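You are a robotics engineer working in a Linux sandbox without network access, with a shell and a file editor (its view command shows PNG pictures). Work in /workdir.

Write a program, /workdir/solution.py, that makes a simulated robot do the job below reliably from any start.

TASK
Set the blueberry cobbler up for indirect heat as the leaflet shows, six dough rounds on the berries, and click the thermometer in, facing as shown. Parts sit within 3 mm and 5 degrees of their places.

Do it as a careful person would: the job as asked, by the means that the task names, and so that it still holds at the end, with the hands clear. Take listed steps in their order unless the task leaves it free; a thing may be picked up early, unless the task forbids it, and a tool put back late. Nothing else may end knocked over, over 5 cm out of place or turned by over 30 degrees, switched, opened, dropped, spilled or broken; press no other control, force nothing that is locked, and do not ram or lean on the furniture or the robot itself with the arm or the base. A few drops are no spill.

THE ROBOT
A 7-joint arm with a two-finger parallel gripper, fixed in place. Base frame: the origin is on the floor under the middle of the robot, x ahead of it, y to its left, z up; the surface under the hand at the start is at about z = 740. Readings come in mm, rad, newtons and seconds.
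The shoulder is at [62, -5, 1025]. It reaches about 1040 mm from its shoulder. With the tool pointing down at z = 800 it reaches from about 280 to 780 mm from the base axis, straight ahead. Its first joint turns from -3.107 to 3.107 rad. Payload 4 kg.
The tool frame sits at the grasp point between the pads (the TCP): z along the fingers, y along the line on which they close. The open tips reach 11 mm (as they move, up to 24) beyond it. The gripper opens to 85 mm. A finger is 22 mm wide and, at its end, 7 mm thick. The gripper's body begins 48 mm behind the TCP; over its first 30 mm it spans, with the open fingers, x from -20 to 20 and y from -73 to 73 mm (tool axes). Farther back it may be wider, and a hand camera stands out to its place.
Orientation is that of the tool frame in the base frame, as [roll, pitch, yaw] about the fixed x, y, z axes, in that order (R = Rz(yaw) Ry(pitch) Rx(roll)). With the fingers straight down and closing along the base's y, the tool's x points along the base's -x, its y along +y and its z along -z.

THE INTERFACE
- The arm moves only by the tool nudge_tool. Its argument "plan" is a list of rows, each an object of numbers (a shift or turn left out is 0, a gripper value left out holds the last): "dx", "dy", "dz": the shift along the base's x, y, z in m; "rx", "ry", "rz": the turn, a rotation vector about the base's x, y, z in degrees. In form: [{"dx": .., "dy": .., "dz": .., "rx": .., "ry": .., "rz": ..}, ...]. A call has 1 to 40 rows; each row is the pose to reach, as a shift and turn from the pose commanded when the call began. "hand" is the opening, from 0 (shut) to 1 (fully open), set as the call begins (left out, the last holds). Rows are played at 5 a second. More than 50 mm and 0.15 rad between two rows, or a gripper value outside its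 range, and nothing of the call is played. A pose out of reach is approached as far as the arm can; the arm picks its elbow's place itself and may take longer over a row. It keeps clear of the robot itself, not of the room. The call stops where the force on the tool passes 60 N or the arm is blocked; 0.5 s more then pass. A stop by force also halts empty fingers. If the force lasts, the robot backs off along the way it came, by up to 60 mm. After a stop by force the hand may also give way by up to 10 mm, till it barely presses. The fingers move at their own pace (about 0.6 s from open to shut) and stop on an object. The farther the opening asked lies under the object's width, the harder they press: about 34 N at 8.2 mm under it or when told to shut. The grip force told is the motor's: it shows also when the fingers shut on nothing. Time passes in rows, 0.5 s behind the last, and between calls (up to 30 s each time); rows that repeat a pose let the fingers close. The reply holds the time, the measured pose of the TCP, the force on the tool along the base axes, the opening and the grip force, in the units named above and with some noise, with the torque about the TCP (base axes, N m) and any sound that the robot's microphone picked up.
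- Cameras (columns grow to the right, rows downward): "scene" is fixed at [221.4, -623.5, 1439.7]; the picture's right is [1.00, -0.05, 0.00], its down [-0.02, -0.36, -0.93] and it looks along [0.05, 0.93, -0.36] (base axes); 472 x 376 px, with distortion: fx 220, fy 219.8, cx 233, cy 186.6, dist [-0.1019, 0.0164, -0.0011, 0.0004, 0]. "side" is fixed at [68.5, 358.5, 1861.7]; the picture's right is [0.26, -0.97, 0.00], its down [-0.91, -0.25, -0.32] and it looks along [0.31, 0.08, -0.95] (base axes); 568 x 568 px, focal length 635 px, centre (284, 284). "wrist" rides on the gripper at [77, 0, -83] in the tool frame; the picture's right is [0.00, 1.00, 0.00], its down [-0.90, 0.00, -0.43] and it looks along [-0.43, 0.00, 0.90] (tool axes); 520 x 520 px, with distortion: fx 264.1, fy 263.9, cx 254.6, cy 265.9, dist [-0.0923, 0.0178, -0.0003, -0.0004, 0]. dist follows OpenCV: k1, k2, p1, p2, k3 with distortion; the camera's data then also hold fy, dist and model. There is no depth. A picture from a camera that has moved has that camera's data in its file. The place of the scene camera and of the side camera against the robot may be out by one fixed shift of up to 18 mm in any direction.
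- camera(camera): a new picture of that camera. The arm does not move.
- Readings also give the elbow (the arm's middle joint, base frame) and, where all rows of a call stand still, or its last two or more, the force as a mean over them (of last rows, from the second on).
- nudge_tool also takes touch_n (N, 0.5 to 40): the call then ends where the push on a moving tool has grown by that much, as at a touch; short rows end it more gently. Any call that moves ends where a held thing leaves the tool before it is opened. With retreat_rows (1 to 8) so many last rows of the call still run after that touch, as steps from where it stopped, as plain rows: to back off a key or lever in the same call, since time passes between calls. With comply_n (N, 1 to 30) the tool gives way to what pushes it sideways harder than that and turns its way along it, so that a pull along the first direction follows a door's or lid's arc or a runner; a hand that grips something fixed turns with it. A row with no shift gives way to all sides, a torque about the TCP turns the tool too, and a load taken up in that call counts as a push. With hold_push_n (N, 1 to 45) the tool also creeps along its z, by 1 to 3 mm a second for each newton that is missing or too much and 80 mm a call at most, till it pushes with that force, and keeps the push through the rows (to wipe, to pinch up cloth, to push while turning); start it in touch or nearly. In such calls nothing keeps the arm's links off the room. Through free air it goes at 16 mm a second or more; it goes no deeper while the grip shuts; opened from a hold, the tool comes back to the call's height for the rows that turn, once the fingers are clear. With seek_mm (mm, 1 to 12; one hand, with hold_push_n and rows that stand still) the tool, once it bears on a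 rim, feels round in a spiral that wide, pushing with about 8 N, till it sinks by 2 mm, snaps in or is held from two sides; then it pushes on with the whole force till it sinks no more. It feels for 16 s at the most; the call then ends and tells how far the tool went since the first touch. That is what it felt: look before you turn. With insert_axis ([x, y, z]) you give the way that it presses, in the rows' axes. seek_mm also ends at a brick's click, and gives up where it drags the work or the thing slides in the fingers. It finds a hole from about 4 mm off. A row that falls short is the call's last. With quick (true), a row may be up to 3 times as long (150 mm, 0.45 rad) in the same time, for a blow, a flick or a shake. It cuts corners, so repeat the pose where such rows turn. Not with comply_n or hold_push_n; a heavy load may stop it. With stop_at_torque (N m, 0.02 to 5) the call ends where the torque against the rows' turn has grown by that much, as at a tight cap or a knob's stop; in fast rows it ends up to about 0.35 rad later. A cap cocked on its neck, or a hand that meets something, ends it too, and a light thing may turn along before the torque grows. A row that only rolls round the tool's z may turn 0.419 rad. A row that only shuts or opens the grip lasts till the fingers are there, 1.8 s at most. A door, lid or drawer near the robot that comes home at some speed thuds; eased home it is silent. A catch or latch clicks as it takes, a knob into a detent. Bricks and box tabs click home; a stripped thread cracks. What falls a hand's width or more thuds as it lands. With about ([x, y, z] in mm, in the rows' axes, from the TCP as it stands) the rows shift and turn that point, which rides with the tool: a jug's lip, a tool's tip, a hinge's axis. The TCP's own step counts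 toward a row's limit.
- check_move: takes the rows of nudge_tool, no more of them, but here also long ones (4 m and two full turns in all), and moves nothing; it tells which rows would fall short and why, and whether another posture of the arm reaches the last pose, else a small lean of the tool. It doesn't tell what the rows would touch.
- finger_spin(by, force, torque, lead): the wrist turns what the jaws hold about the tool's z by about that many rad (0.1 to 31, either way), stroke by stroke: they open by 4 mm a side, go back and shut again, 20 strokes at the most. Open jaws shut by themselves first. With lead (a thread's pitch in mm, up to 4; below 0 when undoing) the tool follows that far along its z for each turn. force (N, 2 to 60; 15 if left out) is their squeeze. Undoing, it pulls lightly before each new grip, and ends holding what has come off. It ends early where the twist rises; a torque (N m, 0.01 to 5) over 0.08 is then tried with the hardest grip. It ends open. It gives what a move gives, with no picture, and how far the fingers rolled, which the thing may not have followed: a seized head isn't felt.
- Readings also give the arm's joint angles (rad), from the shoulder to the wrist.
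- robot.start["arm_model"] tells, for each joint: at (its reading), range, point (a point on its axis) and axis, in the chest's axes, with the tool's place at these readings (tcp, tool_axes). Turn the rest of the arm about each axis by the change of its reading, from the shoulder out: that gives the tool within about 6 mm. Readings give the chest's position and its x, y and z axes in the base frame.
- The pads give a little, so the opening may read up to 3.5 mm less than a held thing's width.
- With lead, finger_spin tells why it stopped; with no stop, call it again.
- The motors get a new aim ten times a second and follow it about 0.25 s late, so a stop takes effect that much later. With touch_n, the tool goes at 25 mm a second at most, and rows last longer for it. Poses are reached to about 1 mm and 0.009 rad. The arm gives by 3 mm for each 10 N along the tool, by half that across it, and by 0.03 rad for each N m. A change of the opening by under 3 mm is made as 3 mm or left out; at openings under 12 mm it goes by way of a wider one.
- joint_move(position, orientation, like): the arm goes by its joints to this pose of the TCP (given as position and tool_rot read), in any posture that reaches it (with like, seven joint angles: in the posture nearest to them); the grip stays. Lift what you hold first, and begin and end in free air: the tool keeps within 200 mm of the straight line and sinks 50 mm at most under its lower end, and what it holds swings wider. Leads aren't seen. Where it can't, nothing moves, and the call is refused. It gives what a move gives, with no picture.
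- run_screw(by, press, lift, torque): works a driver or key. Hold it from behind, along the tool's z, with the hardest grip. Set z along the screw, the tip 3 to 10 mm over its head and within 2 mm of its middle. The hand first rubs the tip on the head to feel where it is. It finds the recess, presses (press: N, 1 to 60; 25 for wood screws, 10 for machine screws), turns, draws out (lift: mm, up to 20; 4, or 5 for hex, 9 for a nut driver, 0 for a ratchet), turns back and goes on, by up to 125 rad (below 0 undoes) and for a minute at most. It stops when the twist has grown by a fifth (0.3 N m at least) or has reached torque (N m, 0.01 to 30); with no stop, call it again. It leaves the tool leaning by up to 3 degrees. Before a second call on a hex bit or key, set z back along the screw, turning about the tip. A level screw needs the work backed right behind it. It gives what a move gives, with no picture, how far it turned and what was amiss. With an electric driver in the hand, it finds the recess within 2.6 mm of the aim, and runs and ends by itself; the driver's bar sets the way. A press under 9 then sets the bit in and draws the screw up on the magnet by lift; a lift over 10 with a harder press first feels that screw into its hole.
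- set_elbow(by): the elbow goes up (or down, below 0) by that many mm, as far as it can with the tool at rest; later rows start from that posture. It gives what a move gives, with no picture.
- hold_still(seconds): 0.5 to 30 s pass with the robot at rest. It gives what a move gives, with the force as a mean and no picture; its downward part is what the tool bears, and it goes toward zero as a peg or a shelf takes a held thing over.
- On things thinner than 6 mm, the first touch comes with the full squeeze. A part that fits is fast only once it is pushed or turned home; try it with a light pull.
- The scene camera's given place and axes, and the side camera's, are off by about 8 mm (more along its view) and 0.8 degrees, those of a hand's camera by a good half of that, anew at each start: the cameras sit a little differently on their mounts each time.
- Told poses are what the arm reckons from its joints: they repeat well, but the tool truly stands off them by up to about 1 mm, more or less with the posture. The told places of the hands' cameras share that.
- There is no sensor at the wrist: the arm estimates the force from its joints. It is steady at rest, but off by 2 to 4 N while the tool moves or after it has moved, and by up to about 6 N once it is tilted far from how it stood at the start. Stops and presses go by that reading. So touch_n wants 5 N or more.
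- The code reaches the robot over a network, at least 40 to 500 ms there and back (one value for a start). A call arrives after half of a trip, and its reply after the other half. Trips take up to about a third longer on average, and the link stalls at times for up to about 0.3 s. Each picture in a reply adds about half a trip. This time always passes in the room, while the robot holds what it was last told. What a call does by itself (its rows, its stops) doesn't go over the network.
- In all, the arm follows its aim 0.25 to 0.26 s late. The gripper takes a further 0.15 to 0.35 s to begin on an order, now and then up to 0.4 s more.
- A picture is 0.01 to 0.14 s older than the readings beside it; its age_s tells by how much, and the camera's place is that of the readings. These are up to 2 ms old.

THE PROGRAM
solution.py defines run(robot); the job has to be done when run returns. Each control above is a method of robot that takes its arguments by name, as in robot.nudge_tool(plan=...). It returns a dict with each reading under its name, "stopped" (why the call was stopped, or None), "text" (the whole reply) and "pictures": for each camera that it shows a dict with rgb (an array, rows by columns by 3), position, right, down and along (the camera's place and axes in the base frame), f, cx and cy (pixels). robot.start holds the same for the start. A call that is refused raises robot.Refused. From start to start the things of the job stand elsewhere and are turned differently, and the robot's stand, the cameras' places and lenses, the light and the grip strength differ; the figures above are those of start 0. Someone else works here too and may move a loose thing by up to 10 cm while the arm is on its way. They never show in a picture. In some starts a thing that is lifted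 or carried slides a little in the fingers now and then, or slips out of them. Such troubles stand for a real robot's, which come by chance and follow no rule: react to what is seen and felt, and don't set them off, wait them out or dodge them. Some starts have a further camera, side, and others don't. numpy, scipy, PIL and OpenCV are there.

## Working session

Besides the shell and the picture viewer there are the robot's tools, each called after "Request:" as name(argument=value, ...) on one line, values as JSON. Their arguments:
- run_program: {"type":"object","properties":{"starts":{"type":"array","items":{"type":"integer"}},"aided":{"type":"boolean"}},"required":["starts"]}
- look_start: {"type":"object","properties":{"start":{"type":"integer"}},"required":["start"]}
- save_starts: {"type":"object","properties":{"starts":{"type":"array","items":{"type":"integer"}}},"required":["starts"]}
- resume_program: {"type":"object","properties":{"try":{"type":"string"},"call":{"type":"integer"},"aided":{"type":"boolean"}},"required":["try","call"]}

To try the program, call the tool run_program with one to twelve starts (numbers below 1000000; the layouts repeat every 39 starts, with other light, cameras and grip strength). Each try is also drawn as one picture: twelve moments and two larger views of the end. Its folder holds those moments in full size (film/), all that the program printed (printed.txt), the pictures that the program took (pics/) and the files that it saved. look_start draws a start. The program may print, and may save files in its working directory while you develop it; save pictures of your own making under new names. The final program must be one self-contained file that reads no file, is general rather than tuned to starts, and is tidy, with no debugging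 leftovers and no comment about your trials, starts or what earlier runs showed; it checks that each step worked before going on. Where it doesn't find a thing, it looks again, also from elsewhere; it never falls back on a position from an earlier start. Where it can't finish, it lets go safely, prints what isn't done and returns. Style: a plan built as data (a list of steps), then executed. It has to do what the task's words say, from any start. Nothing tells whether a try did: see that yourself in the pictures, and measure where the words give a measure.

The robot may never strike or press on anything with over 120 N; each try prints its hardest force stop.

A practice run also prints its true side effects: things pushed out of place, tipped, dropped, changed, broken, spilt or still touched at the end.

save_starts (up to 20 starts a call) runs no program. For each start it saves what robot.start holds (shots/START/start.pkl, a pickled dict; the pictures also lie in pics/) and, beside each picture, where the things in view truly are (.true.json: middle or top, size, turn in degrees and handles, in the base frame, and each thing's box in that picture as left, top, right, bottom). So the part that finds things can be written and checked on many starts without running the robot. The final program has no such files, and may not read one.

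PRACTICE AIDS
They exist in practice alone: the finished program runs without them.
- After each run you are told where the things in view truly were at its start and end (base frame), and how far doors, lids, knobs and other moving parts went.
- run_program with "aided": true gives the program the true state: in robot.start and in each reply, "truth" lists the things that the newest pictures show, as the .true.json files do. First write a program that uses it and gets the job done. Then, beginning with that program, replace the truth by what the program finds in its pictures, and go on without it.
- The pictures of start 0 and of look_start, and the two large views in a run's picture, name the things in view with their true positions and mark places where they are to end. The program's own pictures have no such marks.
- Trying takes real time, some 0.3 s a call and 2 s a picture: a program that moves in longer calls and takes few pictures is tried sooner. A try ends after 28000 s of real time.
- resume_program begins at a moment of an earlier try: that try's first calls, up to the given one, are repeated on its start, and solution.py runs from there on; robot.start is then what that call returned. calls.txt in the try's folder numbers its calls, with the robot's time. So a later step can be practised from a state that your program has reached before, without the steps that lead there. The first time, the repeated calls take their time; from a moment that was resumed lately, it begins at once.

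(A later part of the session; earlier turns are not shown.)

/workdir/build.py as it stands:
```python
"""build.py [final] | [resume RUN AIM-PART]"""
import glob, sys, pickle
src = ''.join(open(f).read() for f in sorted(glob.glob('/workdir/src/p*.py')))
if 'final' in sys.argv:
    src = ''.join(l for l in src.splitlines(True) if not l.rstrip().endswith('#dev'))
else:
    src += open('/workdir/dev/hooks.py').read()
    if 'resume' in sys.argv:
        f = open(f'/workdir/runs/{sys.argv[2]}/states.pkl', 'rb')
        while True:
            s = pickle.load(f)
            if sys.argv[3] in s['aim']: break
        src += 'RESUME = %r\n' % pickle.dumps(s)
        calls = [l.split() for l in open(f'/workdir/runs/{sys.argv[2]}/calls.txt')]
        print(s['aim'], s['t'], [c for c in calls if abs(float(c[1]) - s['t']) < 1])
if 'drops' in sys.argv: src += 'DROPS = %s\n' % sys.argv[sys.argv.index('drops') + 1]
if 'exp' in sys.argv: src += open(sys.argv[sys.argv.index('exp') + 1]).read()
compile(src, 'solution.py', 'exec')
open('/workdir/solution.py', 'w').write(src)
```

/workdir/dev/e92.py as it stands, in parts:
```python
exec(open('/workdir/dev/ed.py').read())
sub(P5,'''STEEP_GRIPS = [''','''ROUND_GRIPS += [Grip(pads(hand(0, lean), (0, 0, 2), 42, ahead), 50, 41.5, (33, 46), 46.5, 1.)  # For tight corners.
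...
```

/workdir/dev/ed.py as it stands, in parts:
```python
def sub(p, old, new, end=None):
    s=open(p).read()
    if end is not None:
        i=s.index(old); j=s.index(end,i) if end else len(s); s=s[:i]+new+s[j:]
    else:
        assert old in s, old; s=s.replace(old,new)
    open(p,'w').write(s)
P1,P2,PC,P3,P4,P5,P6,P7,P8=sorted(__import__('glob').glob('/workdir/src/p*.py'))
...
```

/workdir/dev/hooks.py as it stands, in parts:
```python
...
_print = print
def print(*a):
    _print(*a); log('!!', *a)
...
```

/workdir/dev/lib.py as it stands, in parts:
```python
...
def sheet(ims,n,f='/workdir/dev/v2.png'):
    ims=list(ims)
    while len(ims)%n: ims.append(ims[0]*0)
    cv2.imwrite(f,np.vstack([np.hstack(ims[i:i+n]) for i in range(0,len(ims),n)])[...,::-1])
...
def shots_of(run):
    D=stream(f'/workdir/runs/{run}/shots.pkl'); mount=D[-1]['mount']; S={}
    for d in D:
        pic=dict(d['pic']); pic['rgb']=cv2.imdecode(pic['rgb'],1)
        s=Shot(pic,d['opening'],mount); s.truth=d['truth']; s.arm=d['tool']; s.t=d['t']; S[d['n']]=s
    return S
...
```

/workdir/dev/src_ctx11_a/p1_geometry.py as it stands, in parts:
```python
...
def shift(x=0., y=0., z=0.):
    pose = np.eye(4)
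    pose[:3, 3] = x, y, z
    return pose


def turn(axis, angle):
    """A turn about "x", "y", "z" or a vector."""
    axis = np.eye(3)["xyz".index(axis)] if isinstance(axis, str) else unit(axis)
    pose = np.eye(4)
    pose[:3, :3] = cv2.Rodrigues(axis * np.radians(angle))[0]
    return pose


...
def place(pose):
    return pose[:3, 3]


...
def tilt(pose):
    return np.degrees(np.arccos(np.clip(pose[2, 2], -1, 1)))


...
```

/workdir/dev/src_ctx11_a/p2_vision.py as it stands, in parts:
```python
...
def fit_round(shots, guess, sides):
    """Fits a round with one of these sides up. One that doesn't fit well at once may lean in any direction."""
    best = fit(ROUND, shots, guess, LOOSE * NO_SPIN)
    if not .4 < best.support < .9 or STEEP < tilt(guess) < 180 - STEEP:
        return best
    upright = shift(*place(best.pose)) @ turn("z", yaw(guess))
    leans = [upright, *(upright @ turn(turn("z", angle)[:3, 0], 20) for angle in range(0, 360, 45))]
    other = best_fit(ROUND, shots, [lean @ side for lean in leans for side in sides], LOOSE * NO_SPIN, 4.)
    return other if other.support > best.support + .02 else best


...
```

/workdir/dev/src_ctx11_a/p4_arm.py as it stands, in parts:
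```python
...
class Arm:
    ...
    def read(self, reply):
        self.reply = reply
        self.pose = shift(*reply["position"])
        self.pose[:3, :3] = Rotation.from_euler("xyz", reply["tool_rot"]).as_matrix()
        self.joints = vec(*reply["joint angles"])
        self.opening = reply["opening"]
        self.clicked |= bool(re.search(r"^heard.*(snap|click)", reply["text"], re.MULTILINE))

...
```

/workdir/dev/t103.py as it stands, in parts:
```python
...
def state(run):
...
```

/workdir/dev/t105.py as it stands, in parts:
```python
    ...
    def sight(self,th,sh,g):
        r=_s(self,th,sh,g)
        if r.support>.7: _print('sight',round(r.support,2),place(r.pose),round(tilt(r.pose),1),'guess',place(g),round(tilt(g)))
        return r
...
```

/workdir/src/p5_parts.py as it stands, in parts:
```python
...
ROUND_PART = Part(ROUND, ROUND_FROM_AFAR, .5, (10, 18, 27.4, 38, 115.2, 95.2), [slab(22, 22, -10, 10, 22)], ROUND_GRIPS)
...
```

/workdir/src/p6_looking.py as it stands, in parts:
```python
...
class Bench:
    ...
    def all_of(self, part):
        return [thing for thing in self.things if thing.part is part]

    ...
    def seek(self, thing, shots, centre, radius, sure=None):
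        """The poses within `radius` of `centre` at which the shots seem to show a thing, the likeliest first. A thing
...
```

```bash
cd /workdir; sed -n 225,290p runs/060_start41/log.txt | cut -c1-220; cat > dev/t108.py <<'E'
exec(open('/workdir/dev/lib.py').read())
S=shots_of('060_start41')
last=None
for n,s in S.items():
    d=[(t['centre'],t['yaw'],t['tilt']) for t in s.truth if 'dish' in t['name']]
    if d and d!=last: print(n,round(s.t),d); last=d
E
python3 dev/t108.py
```

```text
  grate 0.90 (0.07 0.03)
  #88 sits dough round (56 -28) 0.90 miss 1.14 [-0.4  1.1] err [-1.   0.2  0.1] yaw 0.0 truetilt 0
  #88 sits dough round (-56 -28) 0.89 miss 2.11 [-2.1  0. ] err [-0.9  0.1  0.1] yaw 0.0 truetilt 0
    seek dough round (0.91 0.90 0.32 0.30 0.29 0.29)
== the back middle dough round t 737.70
    seek dough round (0.88 0.88 0.88 0.40 0.34 0.24)
  #92 top dough round [315.2 512.3 757.9] tilt 0.0 err [-0.8 -0.7 -0.1] yaw 0.0 truetilt 0
  way 20.00
  grip dough round lean 0 (0.00 0.12)
  #93 there dough round 74 0.84 (0.28 0.82)
  #93 near dough round [315.1 512.2 757.9] tilt 0.0 err [-0.9 -0.8 -0.1] yaw 0.0 truetilt 0
  #94 there dough round 38 0.71 (0.54 2.36)
  shut 42.00 0.60 (-0.70 -0.20 0.00) [-0.3  0.8 -0.1]
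  way 20.00
  lowered [0. 0. 0.] [ 0.1 -0.4 -0.9] 2.30 42.00 0.80
  #95 round 0.82 42.00 0.80 err [-1.2  0.5  0.1] yaw 0.0 truetilt 0
  #95 down 0.44 0.57
  grate 0.90 (0.33 0.01)
  #96 sits dough round (0 28) 0.87 miss 1.28 [0.1 0.2] err [-0.3  0.2  0.1] yaw 0.0 truetilt 0
== the back left dough round t 777.40
    seek dough round (0.88 0.88 0.88 0.88 0.40 0.33)
  #98 top dough round [321.4 438.6 757.9] tilt 0.0 err [-0.6 -0.4 -0.1] yaw 0.0 truetilt 0
  way 20.00
  grip dough round lean 0 (0.00 1.12)
  #99 there dough round 74 0.80 (0.30 1.27)
  #99 near dough round [321.4 438.5 757.9] tilt 0.0 err [-0.6 -0.5 -0.1] yaw 0.0 truetilt 0
  #100 there dough round 38 0.66 (0.25 2.25)
    nudge 803.30 stopped in row 3: the held thing left the tool; th ()  (0.51 0.46) (-1.60 1.10 1.50) 48.30 2.60
  shut 42.00 1.30 (-2.30 1.30 2.00) [-0.1  0.  -0.3]
  way 20.00
  DROP dough round 18 [-50.8 -23.2 135.2]
  lost 45.80 0.20
!! the back left dough round the dough round isn't in the fingers
    seek dough round (0.99 0.99 0.96 0.37 0.31 0.31)
    seek dough round (0.99 0.97 0.96 0.95 0.94 0.90)
    seek dough round (0.88 0.30 0.30 0.30 0.29 0.28)
  #104 top dough round [537.  494.4 846.3] tilt 90.3 err [-0.   0.4 -0.7] yaw 0.0 truetilt 90
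  way 19.06
  grip dough round lean 51 (0.51 0.99)
  #105 there dough round 63 0.41 (2.36 0.74)
  #105 near dough round [536.6 494.4 847.3] tilt 90.2 err [-0.4  0.4  0.3] yaw 0.0 truetilt 90
  shut 43.00 3.30 (1.60 -2.00 1.20) [0.8 0.2 0.4]
  #106 round 0.26 42.00 0.10 err [ 4.   2.5 40.1] yaw 0.0 truetilt 90
  way 19.93
  #107 round 0.00 42.00 0.10 err [ 208.7 -276.   -59.4] yaw 0.0 truetilt 0
  lost 42.00 0.10
!! the back left dough round the dough round isn't in the fingers
    seek dough round (0.13 0.12 0.11 0.11 0.09 0.08)
    seek dough round (0.20 0.19 0.17 0.15 0.15 0.14)
    seek dough round (0.55 0.48 0.44 0.41 0.41 0.41)
    seek dough round (0.51 0.44 0.43 0.40 0.35 0.34)
    seek dough round (0.35 0.31 0.28 0.28 0.27 0.27)
    seek dough round (0.66 0.64 0.56 0.52 0.52 0.51)
!! back left dough round: ough round isn't to be found
  TRUE ((245.00 613.00 750.00) (463.00 400.00 835.00) (463.00 454.00 835.00) (463.00 510.00 835.00) (521.00 452.00 835.00) (533.00 492.00 847.00))
    seek dough round (0.13 0.11 0.10 0.10 0.10 0.10)
    seek dough round (0.21 0.21 0.19 0.17 0.16 0.16)
    seek dough round (0.47 0.47 0.44 0.42 0.41 0.39)
    seek dough round (0.63 0.46 0.40 0.38 0.38 0.35)
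    seek dough round (0.42 0.37 0.33 0.32 0.30 0.29)
    seek dough round (0.67 0.61 0.58 0.57 0.52 0.51)
!! back left dough round: ough round isn't to be found
  TRUE ((245.00 613.00 750.00) (463.00 400.00 835.00) (463.00 454.00 835.00) (463.00 510.00 835.00) (521.00 452.00 835.00) (533.00 492.00 847.00))
    seek dough round (0.12 0.12 0.11 0.09 0.07 0.06)
    seek dough round (0.20 0.16 0.15 0.15 0.15 0.15)
    seek dough round (0.46 0.45 0.42 0.38 0.38 0.38)
1 5 [([315.0, 121.0, 766.0], -76.0, 0)]
26 170 [([315.0, 121.0, 826.0], -76.0, 0)]
27 181 [([497.0, 453.0, 859.0], 88.0, 1)]
28 195 [([497.0, 454.0, 817.0], 88.0, 0)]
106 867 [([492.0, 455.0, 817.0], 89.0, 0)]
```

```bash
cd /workdir; python3 - <<'E'
import cv2,numpy as np
ims=[]
for n in (103,104,105,106):
    im=cv2.imread(f'/workdir/runs/060_start41/pics/{n:03d}_wrist.png'); cv2.putText(im,str(n),(3,14),0,.5,(255,0,255),1); ims.append(im)
cv2.imwrite('dev/v2.png',np.vstack([np.hstack(ims[:2]),np.hstack(ims[2:])]))
E
grep -n "" runs/060_start41/calls.txt | awk -F'[ :]+' '{print}' | sed -n '/85[0-9]\.[0-9]\|86[0-9]\.[0-9]/p' | cut -c1-260 | head -30
```

```text
368:368 850.5 s nudge_tool
369:369 852.1 s nudge_tool
370:370 857.6 s joint_move
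371:371 859.2 s nudge_tool
372:372 859.5 s camera
373:373 863.0 s nudge_tool
374:374 864.9 s nudge_tool
375:375 866.8 s nudge_tool
376:376 867.1 s camera[ WARN:0@0.007] global loadsave.cpp:275 findDecoder imread_('/workdir/runs/060_start41/pics/103_wrist.png'): can't open/read file: check file path/integrity
[ WARN:0@0.007] global loadsave.cpp:275 findDecoder imread_('/workdir/runs/060_start41/pics/104_wrist.png'): can't open/read file: check file path/integrity
[ WARN:0@0.007] global loadsave.cpp:275 findDecoder imread_('/workdir/runs/060_start41/pics/105_wrist.png'): can't open/read file: check file path/integrity
Traceback (most recent call last):
  File "<stdin>", line 5, in <module>
ValueError: all the input arrays must have same number of dimensions, but the array at index 0 has 1 dimension(s) and the array at index 1 has 3 dimension(s)
```

View /workdir/dev/v2.png

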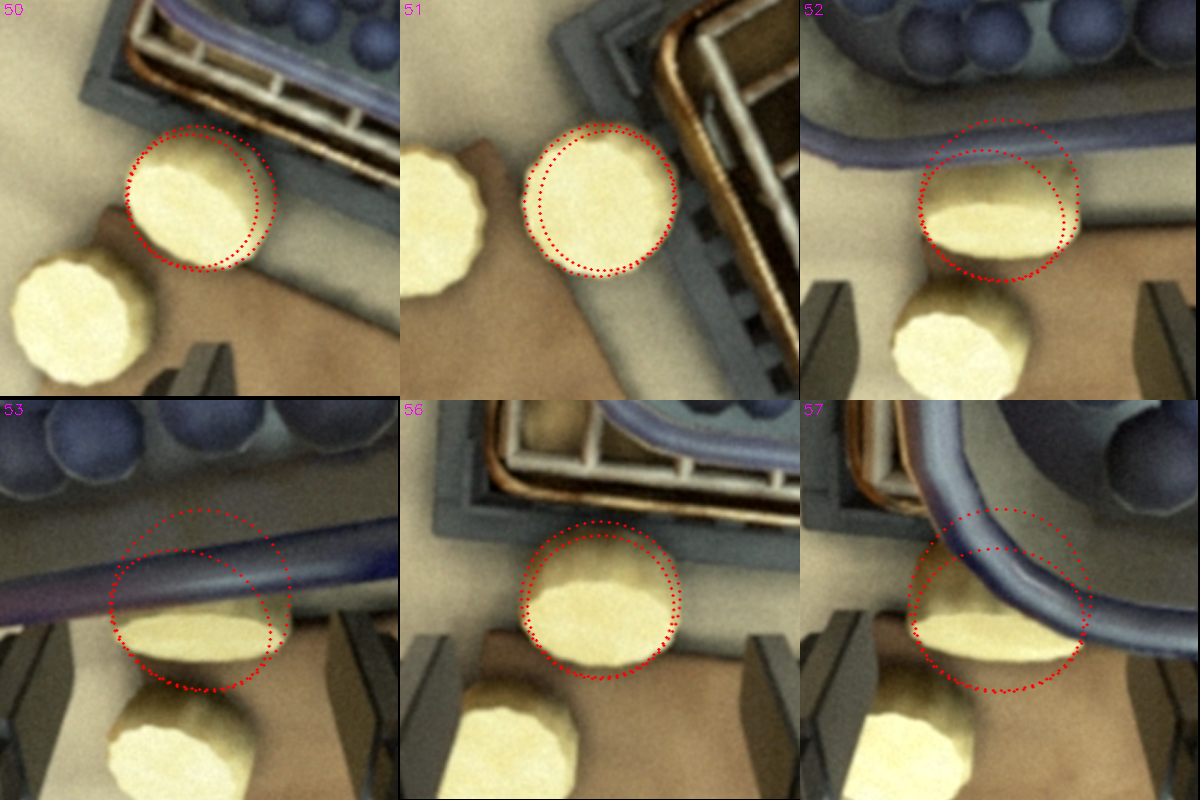

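```bash
cd /workdir; cat > dev/t109.py <<'E'
exec(open('/workdir/dev/lib.py').read())
S=shots_of('060_start41')
ims=[]
for n in (103,104,105,106):
    s=S[n]; im=np.ascontiguousarray(np.clip(s.rgb,0,255).astype('u1')); cv2.putText(im,str(n),(3,14),0,.5,(255,0,255),1); ims.append(im)
    print(n,place(s.arm),s.arm[:3,2],s.arm[:3,1],[(t['centre'],t['tilt'],t['yaw']) for t in s.truth if 'round' in t['name'] and t['centre'][2]>840 or 'dish' in t['name'] or 'trivet' in t['name']])
sheet(ims,2)
E
python3 dev/t109.py; cat src/p3_room.py
```

```text
103 [536.7 398.4 942. ] [ 0.12  0.13 -0.98] [ 0.71 -0.7  -0.  ] [([497.0, 454.0, 776.0], 0, -92.0), ([497.0, 454.0, 817.0], 0, 88.0), ([537.0, 494.0, 847.0], 90, -1.0)]
104 [449.7 482.4 941.6] [ 0.12  0.12 -0.98] [ 0.71 -0.7   0.  ] [([497.0, 454.0, 776.0], 0, -92.0), ([497.0, 454.0, 817.0], 0, 88.0), ([537.0, 494.0, 847.0], 90, -1.0)]
105 [536.8 484.2 908.9] [ 0.02  0.63 -0.77] [-1.    0.03 -0.  ] [([497.0, 454.0, 776.0], 0, -92.0), ([497.0, 454.0, 817.0], 0, 88.0), ([537.0, 494.0, 847.0], 90, -1.0)]
106 [536.8 484.6 899.9] [ 0.01  0.63 -0.77] [-1.    0.02  0.  ] [([497.0, 454.0, 776.0], 0, -92.0), ([492.0, 455.0, 817.0], 0, 89.0), ([533.0, 492.0, 847.0], 90, -179.0)]


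# ---------------------------------------------------------------------------------------------------- room to move

# A box with round upright corners; with a `wall`, only a ring of that thickness.
Solid = namedtuple("Solid", "pose half corner wall")


def slab(a, b, bottom, top, corner=0., wall=0., at=(0, 0)):
    return Solid(shift(*at, (bottom + top) / 2), vec(a, b, (top - bottom) / 2), corner, wall)


def posed(pose, solids):
    return [solid._replace(pose=pose @ solid.pose) for solid in solids]


def box_distance(excess):
    return np.linalg.norm(np.maximum(excess, 0), axis=-1) + np.minimum(excess.max(-1), 0)


def distance(solid, points):
    """How far the points lie outside a solid; inside it, below 0."""
    excess = abs((points - place(solid.pose)) @ solid.pose[:3, :3]) - solid.half
    sideways = box_distance(excess[..., :2] + solid.corner) - solid.corner
    if solid.wall:
        sideways = abs(sideways + solid.wall / 2) - solid.wall / 2
    return box_distance(np.stack([sideways, excess[..., 2]], -1))


def clearances(points, solids, horizon=60.):
    """The least distance of the points from each of the solids, as far as the horizon."""
    points = points.reshape(-1, 3)
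    gaps = []
    for solid in solids:
        reach = abs(solid.pose[:3, :3]) @ solid.half + horizon
        near = points[(abs(points - place(solid.pose)) < reach).all(1)]
        gaps.append(min(distance(solid, near).min(), horizon) if len(near) else horizon)
    return np.array(gaps)


def surface(solids, spacing):
    """Points all over the outside of the solids."""
    clouds = []
    for solid in solids:
        ticks = [np.linspace(-half, half, int(np.ceil(2 * half / spacing)) + 1) for half in solid.half]
        points = np.stack(np.meshgrid(*ticks), -1).reshape(-1, 3)
        points = points[(abs(points) > solid.half - 1e-6).any(1)]
        inner = np.clip(points[:, :2], solid.corner - solid.half[:2], solid.half[:2] - solid.corner)
        beyond = points[:, :2] - inner
        points[:, :2] = inner + unit(beyond) * np.minimum(np.linalg.norm(beyond, axis=1, keepdims=True), solid.corner)
        clouds.append(apply(solid.pose, points))
    return np.vstack(clouds)


HAND_BODY = surface([slab(46, 46, -350, -78, 46), slab(21, 17, -115, -77, at=(82, 0)),
                     slab(20, 20, -130, -85, at=(-37, 0)), slab(40, 46, -180, -125, 15, at=(40, 0))], 24)


@lru_cache
def hand_points(opening):
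    """Points all over the hand, in the tool's frame."""
    sections = finger_sections(opening)
    sections = np.vstack([sections, (sections[1:] + sections[:-1]) / 2])
    return np.vstack([HAND_BODY, [(x * half, side * y, z) for z, half, *ys in sections for y in np.linspace(*ys, 3)
                                  for x in (-1, -.5, 0, .5, 1) for side in (-1, 1)]])


def swept(poses, points):
    return np.array([apply(pose, points) for pose in poses])


def backed(tool, by):
    """The tool drawn back as nearly upwards as it can go without the pads moving across their faces."""
    closing = tool[:3, 1]
    return shift(*by * unit(UP - closing[2] * closing)) @ tool


def risk(tool, opening, solids):
    """How awkward and tight it is to work at this pose: infinite where it is out of reach or the hand won't fit."""
    slack = min(ease(tool), ease(backed(tool, 60)))
    if slack < -.2:
        return np.inf
    gaps = clearances(apply(tool, hand_points(opening)), solids, 25.)
    if gaps.min() < 0:
        return np.inf
    return np.exp(-gaps / 3).sum() + .3 * np.exp(-slack / .1) + .02 * abs(joints_for(tool)[6])
```

View /workdir/dev/v2.png

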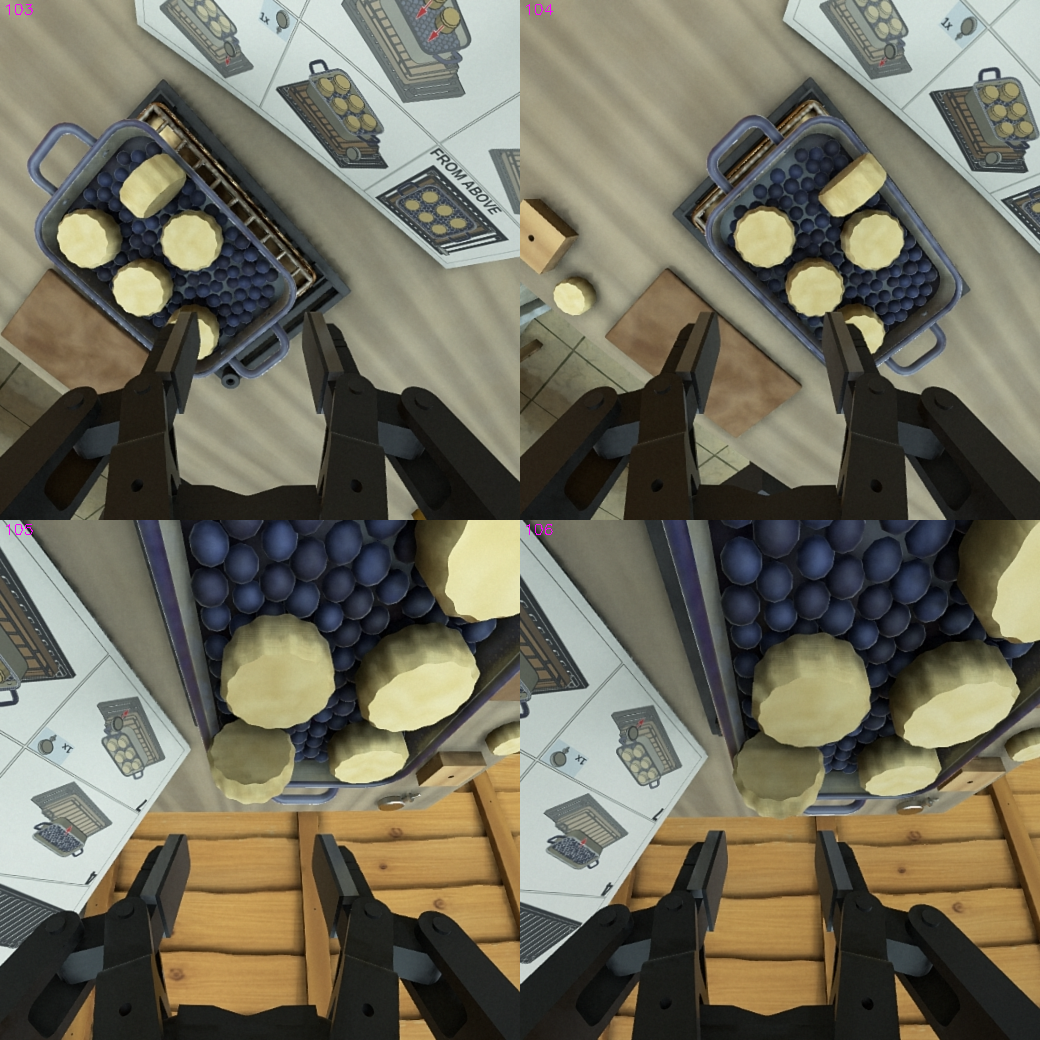

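```bash
cd /workdir; cat dev/ed.py; grep -n "def dev_inspect" -A14 -r src dev/*.py build.py | head -40; grep -h "sits dish" runs/060_*/log.txt | cut -c1-120 | head -20; sed -n 222,282p src/p7_job.py
```

```text
def sub(p, old, new, end=None):
    s=open(p).read()
    if end is not None:
        i=s.index(old); j=s.index(end,i) if end else len(s); s=s[:i]+new+s[j:]
    else:
        assert old in s, old; s=s.replace(old,new)
    open(p,'w').write(s)
P1,P2,PC,P3,P4,P5,P6,P7,P8=sorted(__import__('glob').glob('/workdir/src/p*.py'))
HK='/workdir/dev/hooks.py'
dev/hooks.py:46:def dev_inspect(job, thing, sighting):
dev/hooks.py-47-    DEV.setdefault('seen', {}); key = (thing.name, thing.spot); m = job.miss(thing)
dev/hooks.py-48-    if abs(DEV['seen'].get(key, -9) - m) < .5 and sighting.support > thing.part.sure: return
dev/hooks.py-49-    DEV['seen'][key] = m
dev/hooks.py-50-    log('  #%d' % DEV['n'], 'sits', thing.name, thing.spot, sighting.support, 'miss', job.miss(thing), (place(thing.pose) - place(job.places_of(thing)[0]))[:2], true_of(thing, sighting.pose))
dev/hooks.py-51-PARTS = {p.shape.name: p for p in (GRATE_PART, SHIELD_PART, TRIVET_PART, DISH_PART, ROUND_PART, THERMOMETER_PART, BOARD_PART, BLOCK_PART, LEAFLET_PART)}
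dev/hooks.py-52-def dev_step(job, step):
dev/hooks.py-53-    log('==', step and step.aim, 't', job.arm.reply['time_s'])
dev/hooks.py-54-    state = dict(aim=step and step.aim, t=job.arm.reply['time_s'], mount=job.arm.mount, table=job.table, area=job.area, walls=[tuple(w) for w in job.walls], things=[(t.name, t.pose, t.spot) for t in job.things])
dev/hooks.py-55-    with open('states.pkl', 'ab') as f: pickle.dump(state, f)
dev/hooks.py-56-def dev_start(job, plan):
dev/hooks.py-57-    if RESUME is None: return plan
dev/hooks.py-58-    s = pickle.loads(RESUME); job.arm.mount = s['mount']; job.table = s['table']; job.area = s['area'].reshape(-1, 2); job.walls = [Solid(*w) for w in s['walls']]
dev/hooks.py-59-    for n, pose, spot in s['things']:
dev/hooks.py-60-        t = Thing(PARTS[n], pose); t.spot = spot; t.home = pose; job.things.append(t)
  #28 sits dish (0 0) 0.90 miss 1.79 [-0.5 -1.1] err [-0.3  0.1  1.3] yaw 0.2 truetilt 0
  #28 sits dish (0 0) 0.93 miss 1.13 [-0.7  0.9] err [-1.4  0.2  1.4] yaw 0.2 truetilt 0
  #34 sits dish (0 0) 0.79 miss 1.52 [-1.  -0.2] err [-0.1 -0.3 -0.7] yaw 0.4 truetilt 0
  #91 sits dish (0 0) 0.78 miss 0.57 [-0.2  0.1] err [0.8 0.1 1.3] yaw 0.2 truetilt 0
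  #117 sits dish (0 0) 0.79 miss 1.40 [0.  0.6] err [0.8 0.9 1.9] yaw 0.3 truetilt 0
  #28 sits dish (0 0) 0.81 miss 5.06 [ 4.2 -2.9] err [ 0.9 -2.  -0.5] yaw -0.1 truetilt 0
  #35 sits dish (0 0) 0.92 miss 0.92 [ 0.1 -0.9] err [ 0.3 -1.   0.9] yaw -0.6 truetilt 0
  #32 sits dish (0 0) 0.86 miss 3.04 [-0.3 -3. ] err [ 0.4 -2.2 -0.2] yaw -0.6 truetilt 0
  #39 sits dish (0 0) 0.82 miss 1.11 [ 0.5 -1. ] err [-0.  -1.9 -0.2] yaw 0.3 truetilt 0
  #112 sits dish (0 0) 0.76 miss 1.68 [0.3 0.5] err [-0.2 -1.5 -0.2] yaw 0.1 truetilt 0
  #141 sits dish (0 0) 0.75 miss 0.91 [ 0.5 -0.4] err [-0.4 -1.3 -0.2] yaw -0.1 truetilt 0
  #36 sits dish (0 0) 0.80 miss 2.09 [-1.9 -0.9] err [-1.1 -0.2 -0.2] yaw -0.5 truetilt 0
  #43 sits dish (0 0) 0.79 miss 0.88 [0.2 0.9] err [-1.1  0.8 -0.2] yaw -0.1 truetilt 0
  #92 sits dish (0 0) 0.79 miss 1.45 [0.4 1.2] err [-0.7  1.1  1.1] yaw -0.2 truetilt 0
  #28 sits dish (0 0) 0.86 miss 3.12 [-2.1 -2.3] err [-1.2 -0.9  0.2] yaw 0.1 truetilt 0
  #35 sits dish (0 0) 0.92 miss 1.67 [1.2 0.5] err [-1.1 -1.1  1.7] yaw -0.2 truetilt 0
  #28 sits dish (0 0) 0.89 miss 0.59 [ 0.3 -0.2] err [-0.1 -0.8  1.8] yaw -0.3 truetilt 0
  #62 sits dish (0 0) 0.91 miss 1.10 [ 0.6 -0.4] err [-0.4 -0.8  1.8] yaw -0.2 truetilt 0
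  #28 sits dish (0 0) 0.77 miss 3.66 [ 2.5 -2.7] err [ 0.7 -1.3  0. ] yaw 0.6 truetilt 0
  #35 sits dish (0 0) 0.87 miss 1.58 [-1.5 -0.4] err [-0.2 -0.8  1.9] yaw 0.4 truetilt 0
        for way in ways(tool @ hold.offset, goal, hold):
            room = room_along(way)
            if room > most:
                best, most = way, room
            if room > ROOMY:
                break
        log("  way", most)  #dev
        if most > ROOMY:
            climb = (best[0] @ hold.offset)[2, 3] - (tool @ hold.offset)[2, 3]
            for done in range(24, 7, -2):
                way = [shift(z=-climb * np.clip((done - k) / 8, 0, 1)) @ pose for k, pose in enumerate(best)]
                if room_along(way) > ROOMY:
                    return way
        return best

    def carry(self, goal):
        """Brings the held thing to a pose in free air, and looks at how it sits there."""
        for _ in range(3):
            way = self.way_to(goal, self.hold, self.arm.pose)
            if way is None:
                break
            dev_drop(self, way)  #dev
            if all(gap(self.arm.pose, leg[-1])[0] < .5 or self.arm.follow(leg)
                   for leg in (way[:1], way[1:], [goal @ inverse(self.hold.offset)])):
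                return self.see_hold()
            if "left" not in (self.arm.reply["stopped"] or ""):
                break
            self.see_hold()
        raise Trouble(f"the {self.hold.thing.name} couldn't be carried")

    def line_up(self, tool):
        """Brings the tool exactly to a pose close by."""
        for _ in range(2):
            if max(gap(self.arm.pose, tool)) > .4:
                self.arm.follow([tool], 60)

    def first_touch(self, goal):
        """The tool's pose at which the lowest edge of the held thing, as it hangs, is at its place in the goal."""
        thing, _, _, offset, sag, _ = self.hold
        tool = goal @ inverse(offset)
        hanging = tool @ sag @ offset
        lowest = -np.sign(hanging[2, :3]) * (abs(hanging[2, :3]) > .02) * (*thing.part.solids[0].half[:2], 0)
        return shift(*apply(goal, lowest) - apply(hanging, lowest)) @ tool

    def lower(self, goal):
        """Sets the held thing down on its lowest edge and lets it settle about that. A round that proves to have slid
        is moved over."""
        thing = self.hold.thing
        for _ in range(3):
            touch, rest = self.first_touch(goal), goal @ inverse(self.hold.offset)
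            self.line_up(shift(z=8) @ touch)
            self.arm.follow([touch, rest, shift(z=-1 if thing.small else -3) @ rest], 40, touch_n=10)
            self.feel_hold()
            log("  lowered", place(touch) - place(rest), place(self.arm.pose) - place(rest), self.arm.reply["wrist_force"][2], self.arm.opening, self.arm.reply["gripper_force"])  #dev
            if thing.part is not ROUND_PART or tilt(goal) > 1:
                break
            seen = self.see_round(goal)
            slide = (place(seen.pose) - place(goal)) @ np.cross(self.arm.pose[:3, 1], UP)
            log("  #%d down" % DEV["n"], seen.support, slide)  #dev
            if seen.support < .35 or abs(slide) < 2:
                break
```

```bash
cd /workdir; cat dev/t105.py; sed -n 1,40p dev/t103.py
```

```text
exec(open('/workdir/dev/t103.py').read().split("def fits")[0])
def stream(f):
    out=[]; f=open(f,'rb')
    while True:
        try: out.append(pickle.load(f))
        except EOFError: return out
def shots_of(run):
    D=stream(f'/workdir/runs/{run}/shots.pkl'); mount=D[-1]['mount']; S={}
    for d in D:
        pic=dict(d['pic']); pic['rgb']=cv2.imdecode(pic['rgb'],1)
        s=Shot(pic,d['opening'],mount); s.truth=d['truth']; s.arm=d['tool']; S[d['n']]=s
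    return S
if __name__=='__main__':
    S=shots_of('059_start47'); j=state('059_start47'); t=next(t for t in j.all_of(ROUND_PART) if t.spot==(56,-28)); t.fallen=True
    t.pose=shift(512.6,409.6,835.2)
    _fit=fit
    def fit(shape,shots,guess,*a,**k):
        r=_fit(shape,shots,guess,*a,**k)
        if r.support>.7 and shape is ROUND and len(a)==2 and a[1]==3.: _print('   flat',round(r.support,2),place(r.pose))
        return r
    _s=Job.sight
    def sight(self,th,sh,g):
        r=_s(self,th,sh,g)
        if r.support>.7: _print('sight',round(r.support,2),place(r.pose),round(tilt(r.pose),1),'guess',place(g),round(tilt(g)))
        return r
    Job.sight=sight
    P=j.seek(t,[S[144],S[145]],place(t.pose),110); _print(place(P[0]),tilt(P[0]))
"""grip coverage for a round lying flat anywhere in its cell of the dish"""
import glob,pickle,sys
exec(''.join(open(f).read() for f in sorted(glob.glob('/workdir/src/p*.py')))); exec(open('/workdir/dev/hooks.py').read())
def log(*a): pass
def state(run):
    f=open(f'/workdir/runs/{run}/states.pkl','rb')
    while True:
        try: s=pickle.load(f)
        except EOFError: break
    j=Job.__new__(Job); j.table=s['table']; j.area=s['area'].reshape(-1,2); j.walls=[Solid(*w) for w in s['walls']]; j.things=[]
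    for n,pose,spot in s['things']:
        t=Thing(PARTS[n],pose); t.spot=spot; j.things.append(t)
    j.grate=j.things[0]; return j
def fits(j,t,grips):
    S=[s for s in j.solids(t) if np.linalg.norm(place(s.pose)-place(t.pose))<np.linalg.norm(s.half)+330]
    for i,g in enumerate(grips):
        if any(risk(t.pose@sp@g.tool,g.enter,S)<np.inf for sp in t.spins()): return i
    return -1
G=lambda lean,z,ahead,enter:Grip(pads(hand(0,lean),(0,0,z),42,ahead),enter,41.5,(33,46),46.5,1.)
SETS={'now':ROUND_GRIPS}
def one(a):
    run,spot,dx,dy=a; j=state(run); D=j.all_of(DISH_PART)[0]; D=D.turned_like(j.grate.pose)
    for t in j.all_of(ROUND_PART): t.pose=D@shift(*t.spot,44)
    t=next(t for t in j.all_of(ROUND_PART) if t.spot==spot); t.pose=t.pose@shift(dx,dy)
    if min(np.linalg.norm(place(o.pose)-place(t.pose)) for o in j.all_of(ROUND_PART) if o is not t)<44: return ' '
    return next((k[0] for k,g in SETS.items() if fits(j,t,g)>=0),'#')
if __name__=='__main__':
    from multiprocessing import Pool
    xs=range(-12,11,2); ys=range(10,-13,-2)
    with Pool(4) as p:
        for run in sys.argv[1:]:
            M=[np.array(p.map(one,[(run,spot,x,y*np.sign(spot[1])) for y in ys for x in xs])).reshape(len(ys),-1) for spot in ((56,28),(0,28),(56,-28),(0,-28))]
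            print(run); print('\n'.join(' | '.join(''.join(m[i]).replace('n','.') for m in M) for i in range(len(ys))))
```

```bash
cd /workdir; cp -r src dev/src_ctx12_a; cat > dev/e12a.py <<'E'
exec(open('/workdir/dev/ed.py').read())
sub(P2,'''    leans = [upright, *(upright @ turn(turn("z", angle)[:3, 0], 20) for angle in range(0, 360, 45))]
''','''    leans = [upright, *(upright @ turn(turn("z", angle)[:3, 0], slope)
                        for slope in (20, 45)[:len(sides)] for angle in range(0, 360, 45))]
''')
E
python3 dev/e12a.py; cat > dev/t110.py <<'E'
exec(open('/workdir/dev/t105.py').read().split("if __name__")[0])
import time
S=shots_of('060_start61'); j=state('060_start61'); t=next(t for t in j.all_of(ROUND_PART) if t.spot==(0,-28)); t.fallen=True
for a in (50,54,58,62,66,70,74):
    t.pose=shift(380,540,765); t0=time.time()
    P=j.seek(t,[S[a],S[a+1]],place(t.pose),110); t.pose=P[0]
    s=j.sight(t,[S[a],S[a+1]],P[0])
    _print(a,place(P[0]).round(1),round(tilt(P[0])),round(s.support,2),P[0][:3,2].round(2),round(time.time()-t0))
E
python3 dev/t110.py
```

```text
Traceback (most recent call last):
  File "/workdir/dev/t110.py", line 3, in <module>
    S=shots_of('060_start61'); j=state('060_start61'); t=next(t for t in j.all_of(ROUND_PART) if t.spot==(0,-28)); t.fallen=True
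                                                         ~~~~^^^^^^^^^^^^^^^^^^^^^^^^^^^^^^^^^^^^^^^^^^^^^^^^^^^^
StopIteration
```

```bash
cd /workdir; sed -i 's/t=next(t for t in j.all_of(ROUND_PART) if t.spot==(0,-28))/t=max(j.all_of(ROUND_PART),key=lambda t:t.pose[1,3])/' dev/t110.py; python3 dev/t110.py
```

```text
50 [376.5 535.1 761.1] 40 0.84 [-0.6 -0.   0.8] 4
54 [376.3 534.9 760.6] 39 0.87 [-0.6 -0.   0.8] 4
58 [376.5 535.  760.9] 40 0.86 [-0.6 -0.   0.8] 4
62 [376.5 534.9 761.6] 40 0.82 [-0.6 -0.   0.8] 4
66 [376.4 535.  761. ] 40 0.84 [-0.6 -0.   0.8] 4
70 [376.4 534.7 761.3] 40 0.84 [-0.6 -0.   0.8] 4
74 [376.4 535.  761.3] 40 0.8 [-0.6 -0.   0.8] 12
```

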